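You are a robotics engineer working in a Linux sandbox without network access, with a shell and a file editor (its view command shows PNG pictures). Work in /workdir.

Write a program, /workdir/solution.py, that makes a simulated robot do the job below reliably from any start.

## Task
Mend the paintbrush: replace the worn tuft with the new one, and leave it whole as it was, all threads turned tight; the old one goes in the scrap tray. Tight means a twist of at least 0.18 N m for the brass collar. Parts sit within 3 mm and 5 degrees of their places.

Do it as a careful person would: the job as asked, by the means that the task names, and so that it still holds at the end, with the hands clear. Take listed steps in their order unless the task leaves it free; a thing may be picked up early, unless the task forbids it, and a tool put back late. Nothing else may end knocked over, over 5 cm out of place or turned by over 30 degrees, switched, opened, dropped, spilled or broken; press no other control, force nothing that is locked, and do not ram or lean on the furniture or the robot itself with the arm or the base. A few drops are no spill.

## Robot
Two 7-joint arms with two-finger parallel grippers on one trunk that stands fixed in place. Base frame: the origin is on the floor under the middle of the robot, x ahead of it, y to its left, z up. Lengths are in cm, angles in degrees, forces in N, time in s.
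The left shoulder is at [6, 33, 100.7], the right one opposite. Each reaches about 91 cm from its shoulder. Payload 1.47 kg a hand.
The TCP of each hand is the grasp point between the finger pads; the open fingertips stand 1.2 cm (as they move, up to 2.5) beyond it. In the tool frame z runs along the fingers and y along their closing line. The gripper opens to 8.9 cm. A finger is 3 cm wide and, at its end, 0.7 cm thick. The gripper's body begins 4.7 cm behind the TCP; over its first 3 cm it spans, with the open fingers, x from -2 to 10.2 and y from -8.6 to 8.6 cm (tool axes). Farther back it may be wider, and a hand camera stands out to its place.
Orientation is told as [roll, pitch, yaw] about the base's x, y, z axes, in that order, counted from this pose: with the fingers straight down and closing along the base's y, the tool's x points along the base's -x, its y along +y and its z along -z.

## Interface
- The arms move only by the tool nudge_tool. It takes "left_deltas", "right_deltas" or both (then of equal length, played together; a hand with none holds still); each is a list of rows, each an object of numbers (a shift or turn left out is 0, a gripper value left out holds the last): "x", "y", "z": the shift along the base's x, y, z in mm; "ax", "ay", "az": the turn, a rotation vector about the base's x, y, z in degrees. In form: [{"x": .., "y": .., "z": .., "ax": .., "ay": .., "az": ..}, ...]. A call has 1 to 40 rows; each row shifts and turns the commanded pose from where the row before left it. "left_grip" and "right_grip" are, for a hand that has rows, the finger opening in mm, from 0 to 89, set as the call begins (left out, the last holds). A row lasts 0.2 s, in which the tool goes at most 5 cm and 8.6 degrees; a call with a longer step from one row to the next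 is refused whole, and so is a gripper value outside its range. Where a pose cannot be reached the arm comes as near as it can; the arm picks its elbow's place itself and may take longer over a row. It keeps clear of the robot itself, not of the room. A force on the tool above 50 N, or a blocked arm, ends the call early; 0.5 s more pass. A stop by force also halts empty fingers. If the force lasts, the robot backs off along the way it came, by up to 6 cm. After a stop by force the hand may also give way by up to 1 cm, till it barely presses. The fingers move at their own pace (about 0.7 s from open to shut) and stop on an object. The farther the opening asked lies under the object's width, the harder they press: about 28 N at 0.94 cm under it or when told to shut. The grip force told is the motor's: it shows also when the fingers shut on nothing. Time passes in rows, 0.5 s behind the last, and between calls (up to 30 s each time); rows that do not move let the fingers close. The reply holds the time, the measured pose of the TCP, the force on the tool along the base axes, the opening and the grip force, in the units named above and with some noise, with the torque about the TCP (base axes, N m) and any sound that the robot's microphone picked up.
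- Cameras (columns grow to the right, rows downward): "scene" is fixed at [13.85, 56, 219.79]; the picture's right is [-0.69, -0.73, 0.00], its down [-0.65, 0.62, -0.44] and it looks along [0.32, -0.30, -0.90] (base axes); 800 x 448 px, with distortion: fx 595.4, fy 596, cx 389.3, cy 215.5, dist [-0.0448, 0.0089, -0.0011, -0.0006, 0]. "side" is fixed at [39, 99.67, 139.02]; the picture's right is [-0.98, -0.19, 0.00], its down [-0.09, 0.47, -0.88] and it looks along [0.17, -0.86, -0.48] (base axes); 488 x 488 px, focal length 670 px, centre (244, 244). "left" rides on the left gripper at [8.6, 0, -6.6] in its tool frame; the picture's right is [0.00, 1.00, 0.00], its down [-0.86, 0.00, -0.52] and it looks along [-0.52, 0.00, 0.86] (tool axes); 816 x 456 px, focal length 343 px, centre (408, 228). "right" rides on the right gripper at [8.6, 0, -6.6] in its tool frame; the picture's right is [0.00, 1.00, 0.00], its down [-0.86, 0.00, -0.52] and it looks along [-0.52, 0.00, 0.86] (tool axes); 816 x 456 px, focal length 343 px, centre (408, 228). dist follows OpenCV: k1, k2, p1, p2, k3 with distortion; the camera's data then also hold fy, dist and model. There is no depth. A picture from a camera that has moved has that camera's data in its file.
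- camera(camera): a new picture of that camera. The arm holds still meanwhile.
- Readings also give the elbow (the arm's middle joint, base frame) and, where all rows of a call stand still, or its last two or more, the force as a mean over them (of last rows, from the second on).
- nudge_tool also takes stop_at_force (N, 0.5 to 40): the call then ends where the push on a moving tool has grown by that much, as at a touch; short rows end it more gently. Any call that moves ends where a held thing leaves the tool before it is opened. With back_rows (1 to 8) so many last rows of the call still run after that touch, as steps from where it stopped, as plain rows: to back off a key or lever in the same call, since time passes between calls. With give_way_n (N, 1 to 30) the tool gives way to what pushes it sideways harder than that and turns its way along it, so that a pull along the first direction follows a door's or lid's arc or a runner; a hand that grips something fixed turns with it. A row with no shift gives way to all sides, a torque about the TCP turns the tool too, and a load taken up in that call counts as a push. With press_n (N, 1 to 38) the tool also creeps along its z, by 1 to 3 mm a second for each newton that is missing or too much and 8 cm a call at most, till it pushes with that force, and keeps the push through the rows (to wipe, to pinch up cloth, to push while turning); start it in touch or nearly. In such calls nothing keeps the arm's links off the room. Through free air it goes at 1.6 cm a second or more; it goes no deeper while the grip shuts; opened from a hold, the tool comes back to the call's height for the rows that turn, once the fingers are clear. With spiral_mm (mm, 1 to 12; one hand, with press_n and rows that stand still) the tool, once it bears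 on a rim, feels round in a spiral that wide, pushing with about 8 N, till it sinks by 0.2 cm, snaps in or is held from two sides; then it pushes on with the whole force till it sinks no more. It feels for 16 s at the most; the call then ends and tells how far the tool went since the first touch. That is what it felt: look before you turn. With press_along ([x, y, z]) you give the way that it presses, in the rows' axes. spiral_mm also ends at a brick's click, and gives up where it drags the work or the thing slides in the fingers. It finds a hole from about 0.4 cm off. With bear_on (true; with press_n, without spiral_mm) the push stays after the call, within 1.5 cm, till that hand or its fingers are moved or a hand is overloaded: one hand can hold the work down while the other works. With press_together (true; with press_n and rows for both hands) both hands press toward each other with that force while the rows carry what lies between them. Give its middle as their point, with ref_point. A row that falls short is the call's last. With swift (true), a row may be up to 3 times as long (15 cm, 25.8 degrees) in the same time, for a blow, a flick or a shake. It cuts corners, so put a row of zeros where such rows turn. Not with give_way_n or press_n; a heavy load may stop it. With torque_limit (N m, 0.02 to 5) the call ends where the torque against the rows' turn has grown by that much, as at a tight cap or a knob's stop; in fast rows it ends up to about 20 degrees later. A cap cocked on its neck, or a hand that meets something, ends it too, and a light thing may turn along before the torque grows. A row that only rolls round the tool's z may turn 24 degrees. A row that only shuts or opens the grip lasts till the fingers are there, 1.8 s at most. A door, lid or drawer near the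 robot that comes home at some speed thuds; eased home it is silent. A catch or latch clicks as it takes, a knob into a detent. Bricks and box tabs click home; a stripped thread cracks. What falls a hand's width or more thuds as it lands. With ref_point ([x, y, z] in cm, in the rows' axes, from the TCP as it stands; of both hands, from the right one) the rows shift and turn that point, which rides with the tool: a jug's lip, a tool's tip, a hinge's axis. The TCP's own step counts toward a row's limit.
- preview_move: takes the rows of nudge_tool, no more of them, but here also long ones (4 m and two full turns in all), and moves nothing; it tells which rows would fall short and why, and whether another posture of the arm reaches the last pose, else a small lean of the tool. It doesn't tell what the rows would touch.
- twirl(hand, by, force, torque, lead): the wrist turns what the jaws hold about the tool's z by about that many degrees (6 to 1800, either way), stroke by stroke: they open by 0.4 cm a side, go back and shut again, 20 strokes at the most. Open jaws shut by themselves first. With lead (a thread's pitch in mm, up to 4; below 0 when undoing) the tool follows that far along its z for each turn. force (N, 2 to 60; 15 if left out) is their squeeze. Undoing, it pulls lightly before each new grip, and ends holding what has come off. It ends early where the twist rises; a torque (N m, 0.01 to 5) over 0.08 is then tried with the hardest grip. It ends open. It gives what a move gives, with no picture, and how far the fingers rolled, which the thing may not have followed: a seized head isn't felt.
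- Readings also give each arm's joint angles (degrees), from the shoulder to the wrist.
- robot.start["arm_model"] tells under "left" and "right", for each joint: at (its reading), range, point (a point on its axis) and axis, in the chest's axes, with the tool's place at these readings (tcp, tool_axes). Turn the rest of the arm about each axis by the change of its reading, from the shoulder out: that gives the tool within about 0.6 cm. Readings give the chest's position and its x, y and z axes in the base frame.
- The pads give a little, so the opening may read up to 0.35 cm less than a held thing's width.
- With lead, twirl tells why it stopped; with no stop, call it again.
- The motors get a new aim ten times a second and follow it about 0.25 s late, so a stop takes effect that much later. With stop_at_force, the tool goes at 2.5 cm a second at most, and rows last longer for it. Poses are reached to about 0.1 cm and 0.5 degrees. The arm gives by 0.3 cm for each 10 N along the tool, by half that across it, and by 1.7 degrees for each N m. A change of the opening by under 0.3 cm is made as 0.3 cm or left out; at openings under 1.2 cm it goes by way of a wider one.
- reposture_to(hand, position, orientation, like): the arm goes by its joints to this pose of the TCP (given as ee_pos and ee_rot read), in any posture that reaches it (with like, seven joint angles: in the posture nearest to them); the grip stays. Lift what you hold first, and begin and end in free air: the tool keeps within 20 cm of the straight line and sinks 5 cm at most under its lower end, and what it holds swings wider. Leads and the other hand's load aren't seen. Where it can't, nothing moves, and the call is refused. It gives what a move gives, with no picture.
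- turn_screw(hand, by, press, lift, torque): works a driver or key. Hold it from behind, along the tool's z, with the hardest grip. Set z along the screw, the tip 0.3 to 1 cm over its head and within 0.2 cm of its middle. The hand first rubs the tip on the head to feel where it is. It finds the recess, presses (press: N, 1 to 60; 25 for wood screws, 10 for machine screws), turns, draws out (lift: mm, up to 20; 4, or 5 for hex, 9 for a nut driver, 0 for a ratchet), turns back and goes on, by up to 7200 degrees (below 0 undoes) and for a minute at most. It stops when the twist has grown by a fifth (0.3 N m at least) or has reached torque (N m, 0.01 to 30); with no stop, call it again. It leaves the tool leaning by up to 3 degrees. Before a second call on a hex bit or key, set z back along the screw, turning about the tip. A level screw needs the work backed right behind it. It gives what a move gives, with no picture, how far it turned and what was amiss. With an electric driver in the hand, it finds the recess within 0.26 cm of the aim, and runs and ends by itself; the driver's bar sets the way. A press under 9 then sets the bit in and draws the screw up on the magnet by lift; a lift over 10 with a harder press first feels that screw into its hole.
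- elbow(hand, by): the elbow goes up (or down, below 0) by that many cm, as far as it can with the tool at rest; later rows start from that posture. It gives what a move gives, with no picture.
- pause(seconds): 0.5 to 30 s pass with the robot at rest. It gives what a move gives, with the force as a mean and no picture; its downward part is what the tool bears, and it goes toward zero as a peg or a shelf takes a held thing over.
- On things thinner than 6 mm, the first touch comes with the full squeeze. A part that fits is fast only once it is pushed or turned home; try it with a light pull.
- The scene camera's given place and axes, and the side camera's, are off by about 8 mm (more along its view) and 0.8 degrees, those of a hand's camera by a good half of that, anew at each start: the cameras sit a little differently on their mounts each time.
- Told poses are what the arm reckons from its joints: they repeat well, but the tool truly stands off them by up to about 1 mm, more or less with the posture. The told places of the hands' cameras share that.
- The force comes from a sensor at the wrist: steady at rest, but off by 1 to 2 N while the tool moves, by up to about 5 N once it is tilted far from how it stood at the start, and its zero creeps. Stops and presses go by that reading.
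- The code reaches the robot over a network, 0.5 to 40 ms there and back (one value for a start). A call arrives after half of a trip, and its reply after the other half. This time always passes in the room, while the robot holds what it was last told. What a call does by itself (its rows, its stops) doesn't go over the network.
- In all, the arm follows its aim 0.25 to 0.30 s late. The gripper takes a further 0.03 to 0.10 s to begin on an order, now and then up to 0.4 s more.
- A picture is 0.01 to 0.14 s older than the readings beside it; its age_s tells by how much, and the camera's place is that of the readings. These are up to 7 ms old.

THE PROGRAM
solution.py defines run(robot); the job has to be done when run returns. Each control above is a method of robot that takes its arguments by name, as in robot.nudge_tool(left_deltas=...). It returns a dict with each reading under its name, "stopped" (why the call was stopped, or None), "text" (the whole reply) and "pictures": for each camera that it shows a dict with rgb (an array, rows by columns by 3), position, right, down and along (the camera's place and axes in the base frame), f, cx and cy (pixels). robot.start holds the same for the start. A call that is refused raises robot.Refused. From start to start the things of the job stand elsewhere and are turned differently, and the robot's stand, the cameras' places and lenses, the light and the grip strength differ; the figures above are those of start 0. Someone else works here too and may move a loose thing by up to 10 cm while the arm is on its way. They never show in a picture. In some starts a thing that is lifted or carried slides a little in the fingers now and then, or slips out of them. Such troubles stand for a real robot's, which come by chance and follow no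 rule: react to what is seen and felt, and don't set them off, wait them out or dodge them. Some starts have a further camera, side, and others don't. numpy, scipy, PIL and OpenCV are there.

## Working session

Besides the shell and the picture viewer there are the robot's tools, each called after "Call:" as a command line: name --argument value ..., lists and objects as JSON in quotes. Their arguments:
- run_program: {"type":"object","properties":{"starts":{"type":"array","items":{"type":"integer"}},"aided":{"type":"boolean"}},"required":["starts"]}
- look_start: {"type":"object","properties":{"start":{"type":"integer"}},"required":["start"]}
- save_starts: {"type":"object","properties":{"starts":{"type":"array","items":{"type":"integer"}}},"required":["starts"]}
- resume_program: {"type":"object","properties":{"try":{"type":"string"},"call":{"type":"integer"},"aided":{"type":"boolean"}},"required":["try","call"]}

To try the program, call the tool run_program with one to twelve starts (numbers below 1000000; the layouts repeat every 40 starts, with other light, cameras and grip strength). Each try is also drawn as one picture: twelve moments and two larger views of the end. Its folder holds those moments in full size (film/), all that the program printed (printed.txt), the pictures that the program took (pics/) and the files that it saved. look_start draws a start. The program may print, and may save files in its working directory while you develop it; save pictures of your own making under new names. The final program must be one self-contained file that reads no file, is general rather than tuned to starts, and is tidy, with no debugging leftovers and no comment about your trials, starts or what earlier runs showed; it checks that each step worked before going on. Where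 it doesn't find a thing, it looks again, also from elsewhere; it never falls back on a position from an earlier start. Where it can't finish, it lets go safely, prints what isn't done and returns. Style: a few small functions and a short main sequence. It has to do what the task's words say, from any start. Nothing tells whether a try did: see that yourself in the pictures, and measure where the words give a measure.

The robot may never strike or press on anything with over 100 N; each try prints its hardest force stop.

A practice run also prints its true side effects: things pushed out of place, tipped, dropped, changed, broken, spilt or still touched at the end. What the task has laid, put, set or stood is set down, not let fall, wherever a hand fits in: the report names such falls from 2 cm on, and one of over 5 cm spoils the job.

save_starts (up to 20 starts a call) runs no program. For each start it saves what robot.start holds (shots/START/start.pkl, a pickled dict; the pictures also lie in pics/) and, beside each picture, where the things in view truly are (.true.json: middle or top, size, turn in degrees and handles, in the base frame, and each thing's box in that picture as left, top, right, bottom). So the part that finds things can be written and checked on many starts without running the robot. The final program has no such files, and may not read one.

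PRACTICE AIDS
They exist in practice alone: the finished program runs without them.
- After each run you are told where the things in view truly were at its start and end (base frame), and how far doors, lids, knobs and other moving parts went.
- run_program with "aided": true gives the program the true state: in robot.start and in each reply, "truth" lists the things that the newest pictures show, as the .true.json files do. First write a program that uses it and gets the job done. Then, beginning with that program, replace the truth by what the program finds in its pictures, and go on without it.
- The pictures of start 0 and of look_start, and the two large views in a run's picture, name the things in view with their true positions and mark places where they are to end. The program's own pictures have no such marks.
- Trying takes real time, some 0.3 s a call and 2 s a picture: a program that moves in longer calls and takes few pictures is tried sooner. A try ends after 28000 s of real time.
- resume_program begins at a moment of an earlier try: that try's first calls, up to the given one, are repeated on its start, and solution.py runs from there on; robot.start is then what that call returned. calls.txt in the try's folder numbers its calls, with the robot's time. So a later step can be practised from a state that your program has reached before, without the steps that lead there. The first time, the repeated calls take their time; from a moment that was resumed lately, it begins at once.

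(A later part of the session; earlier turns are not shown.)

Call:
run_program --starts '[332,333,334,335,336,337,338,339,340,341,342,343]' --aided true

```text
start 332: the program ran to its end; ended at 714 s after 504 calls; force stops 0; side effects: none; picture: runs/034_start332/film.png
truly, at the start (base frame, cm): new tuft middle [56.6, 6.1, 77.7], turned -111.0 degrees; twine bridle middle [65.0, 1.0, 87.9], turned -90.0 degrees; brass collar middle [65.0, 1.0, 85.8], turned -90.0 degrees; worn tuft middle [65.0, 1.0, 88.2], turned -90.0 degrees; scrap tray top [59.7, 18.9, 74.4], turned -60.0 degrees; scrap tray middle [59.7, 18.9, 75.3], turned -60.0 degrees; paintbrush handle middle [65.0, 1.0, 79.9], turned -90.0 degrees; brush stock middle [56.1, -43.0, 75.1], turned -90.0 degrees; locking peg middle [69.1, -36.9, 76.5], turned -90.0 degrees
truly, at the end (base frame, cm): new tuft middle [65.0, 1.0, 88.2], turned -105.0 degrees; twine bridle middle [65.0, 1.0, 87.9], turned -88.0 degrees; brass collar middle [65.0, 1.0, 85.8], turned 61.0 degrees; worn tuft middle [59.7, 19.6, 78.1], turned -75.0 degrees; scrap tray top [59.7, 18.9, 74.4], turned -60.0 degrees; madder red t-shirt middle [53.2, 50.4, 76.6], its own corners (two of the hem, then the upper outer ends) [[55.0, 49.7, 74.1], [51.6, 55.5, 74.1], [49.4, 59.1, 74.5], [59.8, 43.1, 74.1]], the middle of its top edge [53.1, 61.9, 74.1], 24% lying open; brush stock middle [56.1, -43.0, 75.1], turned -90.0 degrees; locking peg middle [69.1, -45.1, 76.5], turned -90.0 degrees; locking peg middle [69.1, -36.9, 76.5], turned -90.0 degrees; short cane middle [73.7, -49.2, 77.8], turned -90.0 degrees; short cane middle [73.7, -45.1, 77.8], turned -90.0 degrees; short cane middle [73.7,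 -41.0, 77.8], turned -90.0 degrees; short cane middle [73.7, -36.9, 77.8], turned -90.0 degrees; short cane middle [73.7, -32.8, 77.8], turned -90.0 degrees; brush yoke middle [57.0, -78.0, 74.5], turned -87.0 degrees; scrap tray middle [59.7, 18.9, 75.3], turned -60.0 degrees
Trying again: the brass collar slipped out.
Trying again: the brass collar slipped out.
Trying again: the twine bridle slipped out.
The brush is mended.

start 333: the program ran to its end; ended at 462 s after 309 calls; force stops 0; side effects: none; picture: runs/034_start333/film.png
truly, at the start (base frame, cm): new tuft middle [53.4, -25.8, 77.7], turned -175.0 degrees; twine bridle middle [60.0, -4.0, 87.9], turned -90.0 degrees; brass collar middle [60.0, -4.0, 85.8], turned -90.0 degrees; worn tuft middle [60.0, -4.0, 88.2], turned -90.0 degrees; scrap tray top [60.7, 14.7, 74.4], turned -73.0 degrees; paintbrush handle middle [60.0, -4.0, 79.9], turned -90.0 degrees
truly, at the end (base frame, cm): new tuft middle [60.0, -4.0, 88.2], turned -163.0 degrees; clamp ring middle [60.1, -4.0, 86.1], turned -90.0 degrees; twine bridle middle [60.0, -3.9, 87.9], turned -90.0 degrees; brass collar middle [60.0, -4.0, 85.8], turned -94.0 degrees; worn tuft middle [60.7, 15.5, 78.1], turned -74.0 degrees; scrap tray top [60.7, 14.7, 74.4], turned -73.0 degrees; madder red t-shirt middle [48.2, 45.4, 76.6], its own corners (two of the hem, then the upper outer ends) [[50.0, 44.6, 74.1], [46.6, 50.5, 74.1], [44.4, 54.1, 74.5], [54.8, 38.1, 74.1]], the middle of its top edge [48.2, 56.9, 74.1], 24% lying open; brush stock middle [51.1, -48.0, 75.1], turned -90.0 degrees; locking peg middle [64.1, -50.1, 76.5], turned -90.0 degrees; locking peg middle [64.1, -41.9, 76.5], turned -90.0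 degrees; short cane middle [68.7, -50.1, 77.8], turned -90.0 degrees; short cane middle [68.7, -54.2, 77.8], turned -90.0 degrees; short cane middle [68.7, -46.0, 77.8], turned -90.0 degrees; short cane middle [68.7, -41.9, 77.8], turned -90.0 degrees; short cane middle [68.7, -37.8, 77.8], turned -90.0 degrees; rake brush leaflet middle [84.4, -65.0, 87.3], turned -90.0 degrees
The brush is mended.

start 334: the program ran to its end; ended at 469 s after 310 calls; force stops 0; side effects: none; picture: runs/034_start334/film.png
truly, at the start (base frame, cm): new tuft middle [58.5, -14.4, 77.7], turned 121.0 degrees; twine bridle middle [65.0, 1.0, 87.9], turned -90.0 degrees; brass collar middle [65.0, 1.0, 85.8], turned -90.0 degrees; worn tuft middle [65.0, 1.0, 88.2], turned -90.0 degrees; scrap tray top [54.8, 15.8, 74.4], turned -123.0 degrees; scrap tray middle [54.8, 15.8, 75.3], turned -123.0 degrees; paintbrush handle middle [65.0, 1.0, 79.9], turned -90.0 degrees
truly, at the end (base frame, cm): new tuft middle [65.0, 1.0, 88.2], turned 140.0 degrees; twine bridle middle [64.9, 0.9, 87.9], turned -90.0 degrees; brass collar middle [65.0, 1.0, 85.8], turned 81.0 degrees; worn tuft middle [54.6, 16.2, 78.1], turned 29.0 degrees; scrap tray top [54.8, 15.8, 74.4], turned -123.0 degrees; madder red t-shirt middle [53.2, 50.4, 76.6], its own corners (two of the hem, then the upper outer ends) [[55.0, 49.6, 74.1], [51.6, 55.5, 74.1], [49.4, 59.1, 74.5], [59.8, 43.1, 74.1]], the middle of its top edge [53.2, 61.9, 74.1], 24% lying open; brush stock middle [56.1, -43.0, 75.1], turned -90.0 degrees; locking peg middle [69.1, -45.1, 76.5], turned -90.0 degrees; locking peg middle [69.1, -36.9, 76.5], turned -90.0 degrees; short cane middle [73.7, -49.2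, 77.8], turned -90.0 degrees; short cane middle [73.7, -45.1, 77.8], turned -90.0 degrees; short cane middle [73.7, -41.0, 77.8], turned -90.0 degrees; short cane middle [73.7, -36.9, 77.8], turned -90.0 degrees; short cane middle [73.7, -32.8, 77.8], turned -90.0 degrees; brush yoke middle [57.0, -78.0, 74.5], turned -87.0 degrees; scrap tray middle [54.8, 15.8, 75.3], turned -123.0 degrees
The brush is mended.

start 335: the program ran to its end; ended at 459 s after 311 calls; force stops 0; side effects: none; picture: runs/034_start335/film.png
truly, at the start (base frame, cm): new tuft middle [74.4, -2.2, 77.7], turned 0.0 degrees; twine bridle middle [65.0, -9.0, 87.9], turned -90.0 degrees; brass collar middle [65.0, -9.0, 85.8], turned -90.0 degrees; worn tuft middle [65.0, -9.0, 88.2], turned -90.0 degrees; scrap tray top [58.8, 6.7, 74.4], turned -94.0 degrees; scrap tray middle [58.8, 6.7, 75.3], turned -94.0 degrees; paintbrush handle middle [65.0, -9.0, 79.9], turned -90.0 degrees; madder red t-shirt middle [53.2, 40.4, 76.6], its own corners (two of the hem, then the upper outer ends) [[55.0, 39.7, 74.1], [51.6, 45.5, 74.1], [49.4, 49.1, 74.5], [59.8, 33.1, 74.1]], the middle of its top edge [53.2, 51.9, 74.1], 24% lying open
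truly, at the end (base frame, cm): new tuft middle [65.0, -9.0, 88.2], turned 7.0 degrees; twine bridle middle [65.1, -8.9, 87.9], turned -89.0 degrees; brass collar middle [65.0, -9.0, 85.8], turned -98.0 degrees; worn tuft middle [58.5, 7.3, 78.1], turned -74.0 degrees; scrap tray top [58.8, 6.7, 74.4], turned -94.0 degrees; madder red t-shirt middle [53.2, 40.4, 76.6], its own corners (two of the hem, then the upper outer ends) [[55.0, 39.7, 74.1], [51.6, 45.5, 74.1], [49.4, 49.1, 74.5], [59.8, 33.1, 74.1]], the middle of its top edge [53.2, 51.9, 74.1], 24% lying open; brush stock middle [56.1, -53.0, 75.1], turned -90.0 degrees; locking peg middle [69.1, -46.9, 76.5], turned -90.0 degrees; locking peg middle [69.1, -55.1, 76.5], turned -90.0 degrees; short cane middle [73.7, -51.0, 77.8], turned -90.0 degrees; short cane middle [73.7, -46.9, 77.8], turned -90.0 degrees; short cane middle [73.7, -55.1, 77.8], turned -90.0 degrees; short cane middle [73.7, -42.8, 77.8], turned -90.0 degrees; short cane middle [73.7, -59.2, 77.8], turned -90.0 degrees
The brush is mended.

start 336: the program ran to its end; ended at 449 s after 302 calls; force stops 0; side effects: none; picture: runs/034_start336/film.png
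truly, at the start (base frame, cm): new tuft middle [69.6, -7.0, 77.7], turned 154.0 degrees; twine bridle middle [60.0, -9.0, 87.9], turned -90.0 degrees; brass collar middle [60.0, -9.0, 85.8], turned -90.0 degrees; worn tuft middle [60.0, -9.0, 88.2], turned -90.0 degrees; scrap tray top [57.8, 11.0, 74.4], turned -94.0 degrees; paintbrush handle middle [60.0, -9.0, 79.9], turned -90.0 degrees; scrap tray middle [57.8, 11.0, 75.3], turned -94.0 degrees; locking peg middle [64.1, -46.9, 76.5], turned -90.0 degrees; short cane middle [68.7, -42.8, 77.8], turned -90.0 degrees; brush stock middle [51.1, -53.0, 75.1], turned -90.0 degrees; short cane middle [68.7, -46.9, 77.8], turned -90.0 degrees; madder red t-shirt middle [48.2, 40.4, 76.6], its own corners (two of the hem, then the upper outer ends) [[50.0, 39.7, 74.1], [46.6, 45.5, 74.1], [44.4, 49.1, 74.5], [54.8, 33.1, 74.1]], the middle of its top edge [48.2, 51.9, 74.1], 24% lying open
truly, at the end (base frame, cm): new tuft middle [60.0, -9.0, 88.2], turned -125.0 degrees; twine bridle middle [60.0, -8.9, 87.9], turned -89.0 degrees; brass collar middle [60.0, -9.0, 85.8], turned -97.0 degrees; worn tuft middle [58.0, 11.5, 78.1], turned -66.0 degrees; scrap tray top [57.8, 11.0, 74.4], turned -94.0 degrees; brush stock middle [51.1, -53.0, 75.1], turned -90.0 degrees; madder red t-shirt middle [48.2, 40.4, 76.6], its own corners (two of the hem, then the upper outer ends) [[50.0, 39.7, 74.1], [46.6, 45.5, 74.1], [44.4, 49.1, 74.5], [54.8, 33.1, 74.1]], the middle of its top edge [48.2, 51.9, 74.1], 24% lying open; locking peg middle [64.1, -46.9, 76.5], turned -90.0 degrees; locking peg middle [64.1, -55.1, 76.5], turned -90.0 degrees; short cane middle [68.7, -51.0, 77.8], turned -90.0 degrees; short cane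 middle [68.7, -46.9, 77.8], turned -90.0 degrees; short cane middle [68.7, -55.1, 77.8], turned -90.0 degrees; short cane middle [68.7, -42.8, 77.8], turned -90.0 degrees; short cane middle [68.7, -59.2, 77.8], turned -90.0 degrees; rake brush leaflet middle [84.4, -70.0, 87.3], turned -90.0 degrees
The brush is mended.

start 337: the program ran to its end; ended at 503 s after 330 calls; force stops 0; side effects: none; picture: runs/034_start337/film.png
truly, at the start (base frame, cm): new tuft middle [57.6, -16.2, 77.7], turned 17.0 degrees; twine bridle middle [60.0, 6.0, 87.9], turned -90.0 degrees; brass collar middle [60.0, 6.0, 85.8], turned -90.0 degrees; worn tuft middle [60.0, 6.0, 88.2], turned -90.0 degrees; scrap tray top [56.4, 19.9, 74.4], turned -83.0 degrees; paintbrush handle middle [60.0, 6.0, 79.9], turned -90.0 degrees; scrap tray middle [56.4, 19.9, 75.3], turned -83.0 degrees
truly, at the end (base frame, cm): new tuft middle [60.0, 6.0, 88.2], turned 30.0 degrees; twine bridle middle [59.9, 6.0, 87.9], turned -89.0 degrees; brass collar middle [60.0, 6.0, 85.8], turned 146.0 degrees; worn tuft middle [56.2, 20.6, 78.1], turned -76.0 degrees; scrap tray top [56.4, 19.9, 74.4], turned -83.0 degrees; madder red t-shirt middle [48.2, 55.4, 76.6], its own corners (two of the hem, then the upper outer ends) [[50.0, 54.6, 74.1], [46.6, 60.5, 74.1], [44.4, 64.1, 74.5], [54.8, 48.1, 74.1]], the middle of its top edge [48.2, 66.9, 74.1], 24% lying open; brush stock middle [51.1, -38.0, 75.1], turned -90.0 degrees; locking peg middle [64.1, -40.1, 76.5], turned -90.0 degrees; short cane middle [68.7, -44.2, 77.8], turned -90.0 degrees; short cane middle [68.7, -40.1, 77.8], turned -90.0 degrees; locking peg middle [64.1, -31.9, 76.5], turned -90.0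 degrees; short cane middle [68.7, -36.0, 77.8], turned -90.0 degrees; short cane middle [68.7, -31.9, 77.8], turned -90.0 degrees; brush yoke middle [52.0, -73.0, 74.5], turned -87.0 degrees; short cane middle [68.7, -27.8, 77.8], turned -90.0 degrees; rake brush leaflet middle [84.4, -55.0, 87.3], turned -90.0 degrees
Trying again: the brass collar is not where it was.
The brush is mended.

start 338: the program ran to its end; ended at 459 s after 313 calls; force stops 0; side effects: none; picture: runs/034_start338/film.png
truly, at the start (base frame, cm): new tuft middle [57.1, -17.6, 77.7], turned -7.0 degrees; twine bridle middle [60.0, 1.0, 87.9], turned -90.0 degrees; brass collar middle [60.0, 1.0, 85.8], turned -90.0 degrees; worn tuft middle [60.0, 1.0, 88.2], turned -90.0 degrees; scrap tray top [52.4, 14.6, 74.4], turned -86.0 degrees; scrap tray middle [52.4, 14.6, 75.3], turned -86.0 degrees; paintbrush handle middle [60.0, 1.0, 79.9], turned -90.0 degrees
truly, at the end (base frame, cm): new tuft middle [60.0, 1.0, 88.2], turned 6.0 degrees; twine bridle middle [59.9, 1.0, 87.9], turned -90.0 degrees; brass collar middle [60.0, 1.0, 85.8], turned 99.0 degrees; worn tuft middle [52.0, 15.2, 78.1], turned -70.0 degrees; scrap tray top [52.4, 14.6, 74.4], turned -86.0 degrees; madder red t-shirt middle [48.2, 50.4, 76.6], its own corners (two of the hem, then the upper outer ends) [[50.0, 49.6, 74.1], [46.6, 55.5, 74.1], [44.4, 59.1, 74.5], [54.8, 43.1, 74.1]], the middle of its top edge [48.2, 61.9, 74.1], 24% lying open; brush stock middle [51.1, -43.0, 75.1], turned -90.0 degrees; locking peg middle [64.1, -45.1, 76.5], turned -90.0 degrees; short cane middle [68.7, -49.2, 77.8], turned -90.0 degrees; short cane middle [68.7, -45.1, 77.8], turned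 -90.0 degrees; locking peg middle [64.1, -36.9, 76.5], turned -90.0 degrees; short cane middle [68.7, -41.0, 77.8], turned -90.0 degrees; short cane middle [68.7, -36.9, 77.8], turned -90.0 degrees; short cane middle [68.7, -32.8, 77.8], turned -90.0 degrees; brush yoke middle [52.0, -78.0, 74.5], turned -87.0 degrees; rake brush leaflet middle [84.4, -60.0, 87.3], turned -90.0 degrees
The brush is mended.

start 339: the program ran to its end; ended at 449 s after 313 calls; force stops 0; side effects: none; picture: runs/034_start339/film.png
truly, at the start (base frame, cm): new tuft middle [47.8, -12.3, 77.7], turned -159.0 degrees; twine bridle middle [60.0, -9.0, 87.9], turned -90.0 degrees; brass collar middle [60.0, -9.0, 85.8], turned -90.0 degrees; worn tuft middle [60.0, -9.0, 88.2], turned -90.0 degrees; scrap tray top [64.7, 5.1, 74.4], turned -94.0 degrees; paintbrush handle middle [60.0, -9.0, 79.9], turned -90.0 degrees
truly, at the end (base frame, cm): new tuft middle [60.0, -8.9, 88.2], turned -164.0 degrees; twine bridle middle [59.9, -8.9, 87.9], turned -140.0 degrees; brass collar middle [60.0, -9.0, 85.8], turned -97.0 degrees; worn tuft middle [64.7, 5.7, 78.1], turned -81.0 degrees; scrap tray top [64.7, 5.1, 74.4], turned -94.0 degrees; madder red t-shirt middle [48.2, 40.4, 76.6], its own corners (two of the hem, then the upper outer ends) [[50.0, 39.7, 74.1], [46.6, 45.5, 74.1], [44.4, 49.1, 74.5], [54.8, 33.1, 74.1]], the middle of its top edge [48.2, 51.9, 74.1], 24% lying open; brush stock middle [51.1, -53.0, 75.1], turned -90.0 degrees; locking peg middle [64.1, -46.9, 76.5], turned -90.0 degrees; locking peg middle [64.1, -55.1, 76.5], turned -90.0 degrees; short cane middle [68.7, -51.0, 77.8], turned -90.0 degrees; short cane middle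 [68.7, -46.9, 77.8], turned -90.0 degrees; short cane middle [68.7, -55.1, 77.8], turned -90.0 degrees; short cane middle [68.7, -42.8, 77.8], turned -90.0 degrees; short cane middle [68.7, -59.2, 77.8], turned -90.0 degrees; rake brush leaflet middle [84.4, -70.0, 87.3], turned -90.0 degrees
The brush is mended.

start 340: the program ran to its end; ended at 509 s after 332 calls; force stops 0; side effects: none; picture: runs/034_start340/film.png
truly, at the start (base frame, cm): new tuft middle [56.6, -20.4, 77.7], turned 69.0 degrees; twine bridle middle [60.0, 1.0, 87.9], turned -90.0 degrees; brass collar middle [60.0, 1.0, 85.8], turned -90.0 degrees; worn tuft middle [60.0, 1.0, 88.2], turned -90.0 degrees; scrap tray top [53.0, 18.3, 74.4], turned -107.0 degrees; scrap tray middle [53.0, 18.3, 75.3], turned -107.0 degrees; paintbrush handle middle [60.0, 1.0, 79.9], turned -90.0 degrees; madder red t-shirt middle [48.2, 50.4, 76.6], its own corners (two of the hem, then the upper outer ends) [[50.0, 49.6, 74.1], [46.6, 55.5, 74.1], [44.4, 59.1, 74.5], [54.8, 43.1, 74.1]], the middle of its top edge [48.2, 61.9, 74.1], 24% lying open
truly, at the end (base frame, cm): new tuft middle [60.0, 1.0, 88.2], turned 82.0 degrees; twine bridle middle [60.0, 0.9, 87.9], turned -90.0 degrees; brass collar middle [60.0, 1.0, 85.8], turned 58.0 degrees; worn tuft middle [52.7, 18.7, 78.1], turned -84.0 degrees; scrap tray top [53.0, 18.3, 74.4], turned -107.0 degrees; madder red t-shirt middle [48.2, 50.4, 76.6], its own corners (two of the hem, then the upper outer ends) [[50.0, 49.6, 74.1], [46.6, 55.5, 74.1], [44.4, 59.1, 74.5], [54.8, 43.1, 74.1]], the middle of its top edge [48.2, 61.9, 74.1], 24% lying open; brush stock middle [51.1, -43.0, 75.1], turned -90.0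 degrees; locking peg middle [64.1, -45.1, 76.5], turned -90.0 degrees; short cane middle [68.7, -49.2, 77.8], turned -90.0 degrees; short cane middle [68.7, -45.1, 77.8], turned -90.0 degrees; locking peg middle [64.1, -36.9, 76.5], turned -90.0 degrees; short cane middle [68.7, -41.0, 77.8], turned -90.0 degrees; short cane middle [68.7, -36.9, 77.8], turned -90.0 degrees; short cane middle [68.7, -32.8, 77.8], turned -90.0 degrees; brush yoke middle [52.0, -78.0, 74.5], turned -87.0 degrees; rake brush leaflet middle [84.4, -60.0, 87.3], turned -90.0 degrees
The brush is mended.

start 341: the program ran to its end; ended at 467 s after 311 calls; force stops 0; side effects: none; picture: runs/034_start341/film.png
truly, at the start (base frame, cm): new tuft middle [60.0, -9.5, 77.7], turned 74.0 degrees; twine bridle middle [60.0, 1.0, 87.9], turned -90.0 degrees; brass collar middle [60.0, 1.0, 85.8], turned -90.0 degrees; worn tuft middle [60.0, 1.0, 88.2], turned -90.0 degrees; scrap tray top [50.8, 18.4, 74.4], turned -109.0 degrees; paintbrush handle middle [60.0, 1.0, 79.9], turned -90.0 degrees; locking peg middle [64.1, -36.9, 76.5], turned -90.0 degrees; brush stock middle [51.1, -43.0, 75.1], turned -90.0 degrees; short cane middle [68.7, -32.8, 77.8], turned -90.0 degrees; scrap tray middle [50.8, 18.4, 75.3], turned -109.0 degrees; short cane middle [68.7, -36.9, 77.8], turned -90.0 degrees; short cane middle [68.7, -41.0, 77.8], turned -90.0 degrees; locking peg middle [64.1, -45.1, 76.5], turned -90.0 degrees
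truly, at the end (base frame, cm): new tuft middle [60.0, 1.0, 88.2], turned 57.0 degrees; twine bridle middle [59.9, 1.0, 87.9], turned -81.0 degrees; brass collar middle [60.0, 1.0, 85.8], turned 58.0 degrees; worn tuft middle [50.4, 18.8, 78.1], turned -77.0 degrees; scrap tray top [50.8, 18.4, 74.4], turned -109.0 degrees; madder red t-shirt middle [48.2, 50.4, 76.6], its own corners (two of the hem, then the upper outer ends) [[50.0, 49.7, 74.1], [46.6, 55.5, 74.1], [44.4, 59.1, 74.5], [54.8, 43.1, 74.1]], the middle of its top edge [48.1, 61.9, 74.1], 24% lying open; brush stock middle [51.1, -43.0, 75.1], turned -90.0 degrees; locking peg middle [64.1, -45.1, 76.5], turned -90.0 degrees; short cane middle [68.7, -49.2, 77.8], turned -90.0 degrees; short cane middle [68.7, -45.1, 77.8], turned -90.0 degrees; locking peg middle [64.1, -36.9, 76.5], turned -90.0 degrees; short cane middle [68.7, -41.0, 77.8], turned -90.0 degrees; short cane middle [68.7, -36.9, 77.8], turned -90.0 degrees; short cane middle [68.7, -32.8, 77.8], turned -90.0 degrees; brush yoke middle [52.0, -78.0, 74.5], turned -87.0 degrees; rake brush leaflet middle [84.4, -60.0, 87.3], turned -90.0 degrees
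The brush is mended.

start 342: the program ran to its end; ended at 537 s after 343 calls; force stops 0; side effects: none; picture: runs/034_start342/film.png
truly, at the start (base frame, cm): new tuft middle [57.8, -25.0, 77.7], turned 107.0 degrees; twine bridle middle [60.0, 1.0, 87.9], turned -90.0 degrees; brass collar middle [60.0, 1.0, 85.8], turned -90.0 degrees; worn tuft middle [60.0, 1.0, 88.2], turned -90.0 degrees; scrap tray top [57.1, 18.2, 74.4], turned -114.0 degrees; paintbrush handle middle [60.0, 1.0, 79.9], turned -90.0 degrees; scrap tray middle [57.1, 18.2, 75.3], turned -114.0 degrees
truly, at the end (base frame, cm): new tuft middle [60.0, 1.0, 88.2], turned 128.0 degrees; twine bridle middle [59.9, 1.1, 87.9], turned -90.0 degrees; brass collar middle [60.0, 1.0, 85.8], turned 107.0 degrees; worn tuft middle [56.8, 18.8, 78.1], turned -74.0 degrees; scrap tray top [57.1, 18.2, 74.4], turned -114.0 degrees; madder red t-shirt middle [48.2, 50.4, 76.6], its own corners (two of the hem, then the upper outer ends) [[50.0, 49.7, 74.1], [46.6, 55.5, 74.1], [44.4, 59.1, 74.5], [54.8, 43.1, 74.1]], the middle of its top edge [48.1, 61.9, 74.1], 24% lying open; brush stock middle [51.1, -43.0, 75.1], turned -90.0 degrees; locking peg middle [64.1, -45.1, 76.5], turned -90.0 degrees; short cane middle [68.7, -49.2, 77.8], turned -90.0 degrees; short cane middle [68.7, -45.1, 77.8], turned -90.0 degrees; locking peg middle [64.1, -36.9, 76.5], turned -90.0 degrees; short cane middle [68.7, -41.0, 77.8], turned -90.0 degrees; short cane middle [68.7, -36.9, 77.8], turned -90.0 degrees; short cane middle [68.7, -32.8, 77.8], turned -90.0 degrees; brush yoke middle [52.0, -78.0, 74.5], turned -87.0 degrees; rake brush leaflet middle [84.4, -60.0, 87.3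], turned -90.0 degrees
Trying again: the brass collar is not where it was.
The brush is mended.

start 343: the program ran to its end; ended at 503 s after 336 calls; force stops 0; side effects: none; picture: runs/034_start343/film.png
truly, at the start (base frame, cm): new tuft middle [63.9, -18.7, 77.7], turned 132.0 degrees; twine bridle middle [60.0, -9.0, 87.9], turned -90.0 degrees; brass collar middle [60.0, -9.0, 85.8], turned -90.0 degrees; worn tuft middle [60.0, -9.0, 88.2], turned -90.0 degrees; scrap tray top [62.7, 8.9, 74.4], turned -69.0 degrees; scrap tray middle [62.7, 8.9, 75.3], turned -69.0 degrees; paintbrush handle middle [60.0, -9.0, 79.9], turned -90.0 degrees; madder red t-shirt middle [48.2, 40.4, 76.6], its own corners (two of the hem, then the upper outer ends) [[50.0, 39.7, 74.1], [46.6, 45.5, 74.1], [44.4, 49.1, 74.5], [54.8, 33.1, 74.1]], the middle of its top edge [48.2, 51.9, 74.1], 24% lying open
truly, at the end (base frame, cm): new tuft middle [60.0, -8.9, 88.2], turned 151.0 degrees; twine bridle middle [60.0, -9.0, 87.9], turned -89.0 degrees; brass collar middle [60.0, -9.0, 85.8], turned -96.0 degrees; worn tuft middle [62.7, 9.4, 78.1], turned -78.0 degrees; scrap tray top [62.7, 8.9, 74.4], turned -69.0 degrees; madder red t-shirt middle [48.2, 40.4, 76.6], its own corners (two of the hem, then the upper outer ends) [[50.0, 39.7, 74.1], [46.6, 45.5, 74.1], [44.4, 49.1, 74.5], [54.8, 33.1, 74.1]], the middle of its top edge [48.2, 51.9, 74.1], 24% lying open; brush stock middle [51.1, -53.0, 75.1], turned -90.0 degrees; locking peg middle [64.1, -46.9, 76.5], turned -90.0 degrees; locking peg middle [64.1, -55.1, 76.5], turned -90.0 degrees; short cane middle [68.7, -51.0, 77.8], turned -90.0 degrees; short cane middle [68.7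, -46.9, 77.8], turned -90.0 degrees; short cane middle [68.7, -55.1, 77.8], turned -90.0 degrees; short cane middle [68.7, -42.8, 77.8], turned -90.0 degrees; short cane middle [68.7, -59.2, 77.8], turned -90.0 degrees; rake brush leaflet middle [84.4, -70.0, 87.3], turned -90.0 degrees
Trying again: the clamp ring is not where it was.
The brush is mended.
```

```bash
cd /workdir && python brief.py 034 | cut -c1-260
```

```text
start332 710.4  PRINT The brus | low .51 1.22 1.41 1.37 1.38 1.20 1.39 1.40 1.41 1.42 1.37 1.19 1.37 1.38 1.37 1.38 1.39 1.40 1.39 1.40 1.41 1.38 1.41 | tw ['0.36'] | llllllllll | {'grey': 0.99, 'seated': 1.29, 'ivory': 0.98, 'blue': 0.71, 'fit': 1.55} (0.42, 
      305.5 TEXT ['stopped in row 4 (left hand): the held thing left the tool; the commanded pose is now the measured one'] [58.05, -9.83, 82.43] [40.3, 49.4, -1.3, 67.7, 1.0, 
      305.5 PRINT Trying again: the brass collar slipped out.
      355.2 TEXT ['stopped in row 5 (left hand): the held thing left the tool; the commanded pose is now the measured one'] [58.11, -9.91, 83.24] [39.6, 49.3, -0.2, 66.4, 0.2, 
      355.2 PRINT Trying again: the brass collar slipped out.
      647.6 TEXT ['stopped in row 7 (left hand): the held thing left the tool; the commanded pose is now the measured one'] [54.12, -1.87, 85.65] [31.7, 30.2, 5.2, 94.5, -3.3, 
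      647.6 PRINT Trying again: the twine bridle slipped out.
start333 458.8  PRINT The brus | low  | tw ['0.36'] | rrlrrrr | {'grey': 1.0, 'seated': 1.24, 'ivory': 0.97, 'blue': 0.69} (0.28, 0.73, 'worn tuft') (0.68, 0.57, 'twine bridle')
start334 465.2  PRINT The brus | low 1.42 | tw ['0.39'] | llll-12lll | {'grey': 0.97, 'seated': 1.23, 'ivory': 0.87, 'blue': 0.52} (0.4, 0.76, 'new tuft') (0.68, 0.62, 'brass collar')
start335 455.2  PRINT The brus | low  | tw ['0.39'] | rrrr-24rrr | {'grey': 0.99, 'seated': 1.22, 'ivory': 0.99, 'blue': 0.77} (0.39, 0.57, 'brass collar') (0.67, 0.55, 'twine bridle')
start336 446.4  PRINT The brus | low  | tw ['0.39'] | rrr-12r12rrr | {'grey': 0.93, 'seated': 1.11, 'ivory': 1.0, 'blue': 0.7} (0.19, 0.72, 'worn tuft') (0.5, 0.58, 'handle')
start337 500.3  PRINT The brus | low  | tw ['0.35'] | llll-12llll | {'grey': 0.98, 'seated': 1.23, 'ivory': 0.92, 'blue': 0.79, 'fit': 1.6} (0.38, 0.77, 'new tuft') (0.8, 0.61, 'twine bridle')
      301.7 < seen_at brass collar [59.96, -6.13, 74.0] 1.20 = None true [55.3, -4.5] 74.0 tilt 2 col 0.10 edge 0.14
      301.7 PRINT Trying again: the brass collar is not where it was.
start338 456.2  PRINT The brus | low  | tw ['0.4'] | llll-12lll | {'grey': 0.94, 'seated': 1.24, 'ivory': 0.97, 'blue': 0.72} (0.37, 0.78, 'new tuft') (0.6, 0.61, 'brass collar')
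start339 445.7  PRINT The brus | low  | tw ['0.38'] | rrr-12rrrr | {'grey': 0.95, 'seated': 1.11, 'ivory': 0.91, 'blue': 0.7} (0.35, 0.73, 'new tuft') (0.59, 0.56, 'new tuft')
start340 505.1  PRINT The brus | low  | tw ['0.36'] | lllrlll | {'grey': 0.94, 'seated': 1.11, 'ivory': 0.96, 'blue': 0.7} (0.37, 0.74, 'new tuft') (0.74, 0.55, 'twine bridle')
start341 463.6  PRINT The brus | low .52 | tw ['0.41'] | llll-12lll | {'grey': 1.0, 'seated': 1.14, 'ivory': 0.85, 'blue': 0.68} (0.37, 0.74, 'new tuft') (0.68, 0.55, 'brass collar')
start342 533.6  PRINT The brus | low  | tw ['0.4'] | lllrllll | {'grey': 0.9, 'seated': 1.02, 'ivory': 0.87, 'blue': 0.66, 'fit': 1.6} (0.24, 0.75, 'new tuft') (0.71, 0.6, 'brass collar')
      327.0 < seen_at brass collar [56.87, -10.89, 74.0] 1.20 = None true [48.7, -13.7] 74.0 tilt 0 col 0.00 edge 0.05
      327.0 PRINT Trying again: the brass collar is not where it was.
start343 499.7  PRINT The brus | low  | tw ['0.36'] | rrr-12rrrrr | {'grey': 0.99, 'seated': 1.21, 'ivory': 0.98, 'blue': 0.72, 'fit': 1.66} (0.35, 0.75, 'new tuft') (0.85, 0.61, 'twine bridle')
      262.1 < seen_at clamp ring [50.82, -17.03, 74.0] 1.20 = None true [46.0, -12.3] 74.0 tilt 0 col 0.01 edge 0.07
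      262.1 PRINT Trying again: the clamp ring is not where it was.
```

```bash
cd /workdir && ls && cat build.sh && wc -l part_*.py final.py && cat part_head.py part_vision.py
```

```text
__pycache__
aided.py
brief.py
build.sh
colours.py
dev.py
ds.pkl
ds.py
ds2.py
e1.py
e2.py
e3.py
e4.py
e5.py
e6.py
e7.py
e8.py
e9.py
ed.py
evalfit.py
evalscene.py
final.py
final_v028.py
inj1.py
inj2.py
inj3.py
layouts.py
lib0.py
mkds.py
mont.py
old028
old_bench.py
ortho.py
part_bench.py
part_hand.py
part_head.py
part_scene.py
part_vision.py
pics
pp.sh
prof.py
rec.sh
runs
screws.py
shots
slides.py
solution.py
start0
summ.py
t1.py
t2.py
t3.py
t4.pkl
t4.py
t5.py
t6.pkl
t6.py
t7.py
t8.py
t9.py
v
vw.py
#!/bin/bash
# build.sh [dev [inject file]]
cat part_head.py part_vision.py part_scene.py part_hand.py part_bench.py > final.py
if [ "$1" = dev ]; then cat final.py dev.py $2 > solution.py; else cp final.py solution.py; fi
python -m py_compile solution.py && wc -l solution.py
  465 part_bench.py
  209 part_hand.py
  101 part_head.py
   70 part_scene.py
  142 part_vision.py
  987 final.py
 1974 total
"""Mend the paintbrush: strip it, scrap the worn tuft and build it up again round the new one.

Lengths are in cm and angles in degrees, in the base frame. A part's foot is the middle of its
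lower face when it stands upright.
"""
from collections import namedtuple
from itertools import chain, product
from operator import itemgetter

import cv2
import numpy as np
from scipy.optimize import differential_evolution, least_squares
from scipy.spatial.transform import Rotation

UP = np.array([0.0, 0.0, 1.0])
TABLE = 74.0
BLOCK = np.array([3.8, 4.8, 5.0])  # half length, half width and height of the brush's block
SCREWS = np.array([[2.8 * x, 3.8 * y, 5.0] for x in (-1, 1) for y in (-1, 1)])
TRAY = np.array([6.0, 5.0, 2.6])  # half length, half width and height
TRAY_FLOOR = 0.4
PITCH = 0.15  # of the collar's thread
THREAD = 0.47  # how much higher the collar rests when it is undone
TWIST = 0.34  # N m, well over the 0.18 that counts as tight
TILTS = range(-30, 51, 10)  # how far the hand can lean close over the table
TRIES = 6

# Middle and spread of log brightness, log red/green and log green/blue, against the table's grey.
GREY = (-0.1, 0.0, 0.01), (0.5, 0.06, 0.06)
PAPER = (0.5, 0.03, 0.07), (0.3, 0.08, 0.08)
IVORY = (0.35, 0.03, 0.125), (0.65, 0.085, 0.08)
BRASS = (-0.2, 0.26, 1.0), (1.2, 0.2, 0.45)
SHINE = (0.35, 0.07, 0.62), (0.45, 0.13, 0.27)  # brass with glare on it
TWINE = (-0.3, 0.2, 0.44), (0.8, 0.09, 0.22)
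STRAW = (-0.42, 0.12, 0.4), (0.8, 0.08, 0.17)
MAROON = (-1.35, 0.63, 0.19), (0.9, 0.33, 0.22)
BLACK = (-1.3, 0.06, 0.06), (0.6, 0.2, 0.2)
BROWN = (-0.45, 0.24, 0.24), (0.5, 0.09, 0.1)
BLUE = (-0.3, -0.31, -0.3), (0.7, 0.2, 0.17)

# seat: height of the foot over the table when mounted; tips: height of the fingertips over the
# foot in a grip; snag: a part that stops this far over its seat has landed on a rim; bodies:
# cylinders (radius, bottom, top, colour); rims: edges (radius, height, half of the arc in sight
# from the part's top side, and from its underside).
Part = namedtuple("Part", "name width height seat tips snag bodies rims")
CUP = Part("handle", 3.7, 1.4, 9.9, 0.0, 0.0, ((1.85, 0.0, 1.4, BRASS),),
           ((1.6, 1.37, 180, 0), (1.82, 0.0, 70, 70)))
TUFT_RIMS = (1.48, 0.14, 70, 180), (1.5, 1.15, 110, 70)
WORN = Part("worn tuft", 2.05, 7.4, 10.5, 3.6, 0.45,
            ((1.5, 0.0, 1.2, BLACK), (1.0, 1.8, 6.6, MAROON)), TUFT_RIMS)
NEW = Part("new tuft", 2.05, 7.4, 10.5, 3.6, 0.45,
           ((1.5, 0.0, 1.2, BLACK), (1.0, 1.8, 6.6, STRAW)), TUFT_RIMS)
RING = Part("clamp ring", 3.6, 0.9, 11.7, 0.15, 1.0, ((1.8, 0.0, 0.9, IVORY),),
            ((1.13, 0.92, 180, 0), (1.8, 0.9, 180, 70), (1.8, 0.06, 70, 180), (1.13, 0.0, 0, 180)))
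COLLAR = Part("brass collar", 4.5, 2.3, 10.7, 0.65, 1.0, ((2.27, 0.0, 2.3, BRASS),),
              ((1.18, 2.3, 180, 0), (2.27, 2.3, 180, 70), (2.2, 0.0, 70, 180), (1.9, 0.0, 0, 180)))
BRIDLE = Part("twine bridle", 3.2, 1.8, 13.0, 0.35, 1.0, ((1.6, 0.0, 1.8, TWINE),),
              ((1.12, 1.81, 180, 0), (1.46, 1.83, 180, 0), (1.55, 0.13, 70, 180), (1.12, 0.0, 0, 180)))
REVERSIBLE = RING, BRIDLE  # alike at both ends


class Setback(Exception):
    """A step went wrong and may be tried again."""


class Failure(Exception):
    """The job cannot be finished."""


def unit(vectors):
    return vectors / (np.linalg.norm(vectors, axis=-1, keepdims=True) + 1e-9)


def distance(places, other):
    """How far apart, seen from above."""
    return np.linalg.norm((places - other)[..., :2], axis=-1)


def level(angles):
    """Level unit vectors at these headings."""
    angles = np.radians(angles)
    return np.stack([np.cos(angles), np.sin(angles), np.zeros_like(angles)], -1)


def disc(*radii):
    """Points on level circles round the origin."""
    return np.concatenate([radius * level(np.arange(0, 360, 30)) for radius in radii])


def resting(part, axis):
    """Height of the part's foot over what it rests on, when its axis points this way."""
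    return max(radius * np.hypot(*axis[:2]) - height * axis[2]
               for radius, bottom, top, _ in part.bodies for height in (bottom, top))


def grid(*ranges):
    return np.stack(np.meshgrid(*ranges, indexing="ij"), -1).reshape(-1, len(ranges)).astype(float)


# Sideways offsets at which a part is tried when it lands on a rim.
FEELING = np.concatenate([radius * level(np.arange(count) * 360 / count + 100 * radius)
                          for radius, count in ((0.0, 1), (0.1, 5), (0.2, 10), (0.32, 15))])

# ---------------------------------------------------------------- seeing

class View:
    """One picture of a hand's camera, in colours relative to the table's grey."""

    def __init__(self, picture, grey=None):
        self.picture = picture
        self.aim(np.zeros(6), np.zeros(3))
        rgb = cv2.GaussianBlur(np.asarray(picture["rgb"], np.float32), (0, 0), 0.8)
        self.grey = self.table_colour(rgb) if grey is None else grey
        red, green, blue = np.moveaxis(np.log((rgb + 6) / (self.grey + 6)), -1, 0)
        self.features = np.dstack([(red + green + blue) / 3, red - green, green - blue])
        glare = (rgb > np.minimum(1.35 * self.grey, 205)).all(-1) & (green - blue < 0.25)
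        self.features[glare] = PAPER[0]
        self.slopes = [cv2.Sobel(np.log(rgb + 12), -1, *order) / 8 for order in ((1, 0), (0, 1))]
        self.masks = {}

    def table_colour(self, rgb):
        """The commonest colour of the table's top before the robot."""
        seen = self.sample(cv2.blur(rgb, (5, 5)), grid(np.arange(44, 70), np.arange(-25, 25), [TABLE]))
        seen = seen[seen.min(-1) > 0]
        shade = np.log(seen) @ np.array([[0.0, 0.15, 0.0], [1, -1, 0], [0, 1, -1]]).T
        alike = np.linalg.norm(shade[:, None] - shade, axis=-1) < 0.04
        return np.median(seen[alike[alike.sum(1).argmax()]], axis=0)

    def aim(self, mount, bias):
        """Correct the told pose by the error of the camera's mount and that of the arm."""
        told = np.array([self.picture[axis] for axis in ("right", "down", "along")])
        self.axes = Rotation.from_rotvec(mount[3:]).as_matrix() @ told
        self.origin = np.array(self.picture["position"]) - mount[:3] @ self.axes - bias
        return self

    def project(self, points):
        local = (points - self.origin) @ self.axes.T
        centre = self.picture["cx"], self.picture["cy"]
        return local[..., :2] / np.maximum(local[..., 2:], 0.1) * self.picture["f"] + centre

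    def sample(self, image, points):
        pixels = self.project(points).astype(np.float32).reshape(-1, points.shape[-2], 2)
        values = cv2.remap(image, pixels, None, cv2.INTER_LINEAR)
        return values.reshape(points.shape[:-1] + image.shape[2:])

    def mask(self, colour):
        """How well each pixel fits the colour, from 0 to 1."""
        if colour not in self.masks:
            distance = (((self.features - colour[0]) / colour[1]) ** 2).sum(-1)
            self.masks[colour] = (1 / (1 + distance ** 3)).astype(np.float32)
        return self.masks[colour]

    def share(self, colour, points):
        return self.sample(self.mask(colour), points).mean(-1)


def colour_score(view, part, feet, axes=UP):
    """How well the part's colours fill its outline, and end there, if it had these feet and axes."""
    scores, axes = [], axes[..., None, :]
    for radius, bottom, top, colour in part.bodies:
        middles = feet[:, None] + (bottom + top) / 2 * axes
        sight = unit(middles - view.origin)
        across = unit(np.cross(sight, axes))
        turn = level(np.arange(7.5, 360, 15))
        outward = turn[:, :1] * across + turn[:, 1:2] * np.cross(sight, across)
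        along = (outward * axes).sum(-1, keepdims=True)
        outline = (middles + radius * unit(outward - along * axes)
                   + np.clip(3 * along, -1, 1) * (top - bottom) / 2 * axes)
        scores.append(view.share(colour, outline - 0.3 * outward)
                      - 0.7 * view.share(colour, outline + 0.4 * outward))
    return np.prod(np.maximum(scores, 0), axis=0) ** (1 / len(scores))


def edge_score(view, part, feet, axes=UP):
    """How much contrast lies along the part's rims, if it had these feet and axes."""
    angles = np.tile(np.arange(-176, 180, 8.0), len(part.rims))
    radii, heights, from_above, from_below = np.repeat(part.rims, len(angles) // len(part.rims), axis=0).T
    feet, axes, turn = feet[:, None], axes[..., None, :], level(angles)
    in_sight = abs(angles) < np.where(((view.origin - feet) * axes).sum(-1) > 0, from_above, from_below)
    across = unit(np.cross(axes, view.origin - feet))
    spokes = turn[:, :1] * np.cross(across, axes) + turn[:, 1:2] * across
    rims = feet + radii[:, None] * spokes + heights[:, None] * axes
    tangents = unit(view.project(rims + 0.01 * np.cross(axes, spokes)) - view.project(rims))
    slope_x, slope_y = (view.sample(slope, rims) for slope in view.slopes)
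    contrast = np.linalg.norm(slope_x * tangents[..., 1:] - slope_y * tangents[..., :1], axis=-1)
    return np.average(contrast / (contrast + 0.1), axis=-1, weights=in_sight)


def climb(score, start, reach, rounds):
    """The best place within reach of start and level with it, by ever finer grids."""
    steps = reach * grid(np.linspace(-1, 1, 11), np.linspace(-1, 1, 11), [0])
    for k in range(rounds):
        trials = start + steps / 4 ** k
        values = score(trials)
        start = trials[values.argmax()]
    return start, values.max()


def seen_at(view, part, guess, reach, sure=0.75):
    """Foot of the upright part if the picture shows it within reach of the guess, else None."""
    foot, _ = climb(lambda feet: colour_score(view, part, feet), guess, reach, 2)
    foot, sharp = climb(lambda feet: edge_score(view, part, feet), foot, 0.35, 3)
    colour = colour_score(view, part, foot[None])[0]
    return foot if colour > 0.12 and sharp > 0.45 and colour + sharp > sure else None


def find_part(view, part, places):
    """Foot of the part if the picture shows it clearly at one of these places, else None."""
    scores = colour_score(view, part, places)
    while scores.max() > 0.35:
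        best = places[scores.argmax()]
        foot = seen_at(view, part, best, 0.6, sure=1.12)
        if foot is not None:
            return foot
        scores[distance(places, best) < 3] = 0
    return None
def lying_score(view, part, places):
    """How well the part's colours fit if its middle were over these places, upright or on its side."""
    return np.max([colour_score(view, part, places + resting(part, axis) * UP
                                - part.height / 2 * axis * (1 - UP), axis)
                   for axis in (UP, *level(np.arange(0, 360, 22.5)))], axis=0)


def fit_pose(views, part, place):
    """Foot and axis of the part if all these views but one show it near the place, else None."""
    def pose(values):
        axes = unit(values[3:].T)
        return place + values[:3].T + 2.2 * UP - part.height / 2 * axes, axes

    def misfit(values):
        poses = pose(values)
        scores = [colour_score(view, part, *poses) + edge_score(view, part, *poses) for view in views]
        return -np.sort(scores, axis=0)[1:].mean(0)

    best = differential_evolution(misfit, [(-2, 2)] * 6, popsize=40, maxiter=60, tol=0, seed=0,
                                  polish=False, updating="deferred", vectorized=True)
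    if -best.fun < (1.05 if part in (WORN, NEW) else 1.22):
        return None, None
    foot, axis = pose(best.x)
    if part in REVERSIBLE and axis[2] < 0:
        foot, axis = foot + part.height * axis, -axis
    return foot, np.sign(axis[2]) * UP if abs(axis[2]) > 0.9 else axis
```

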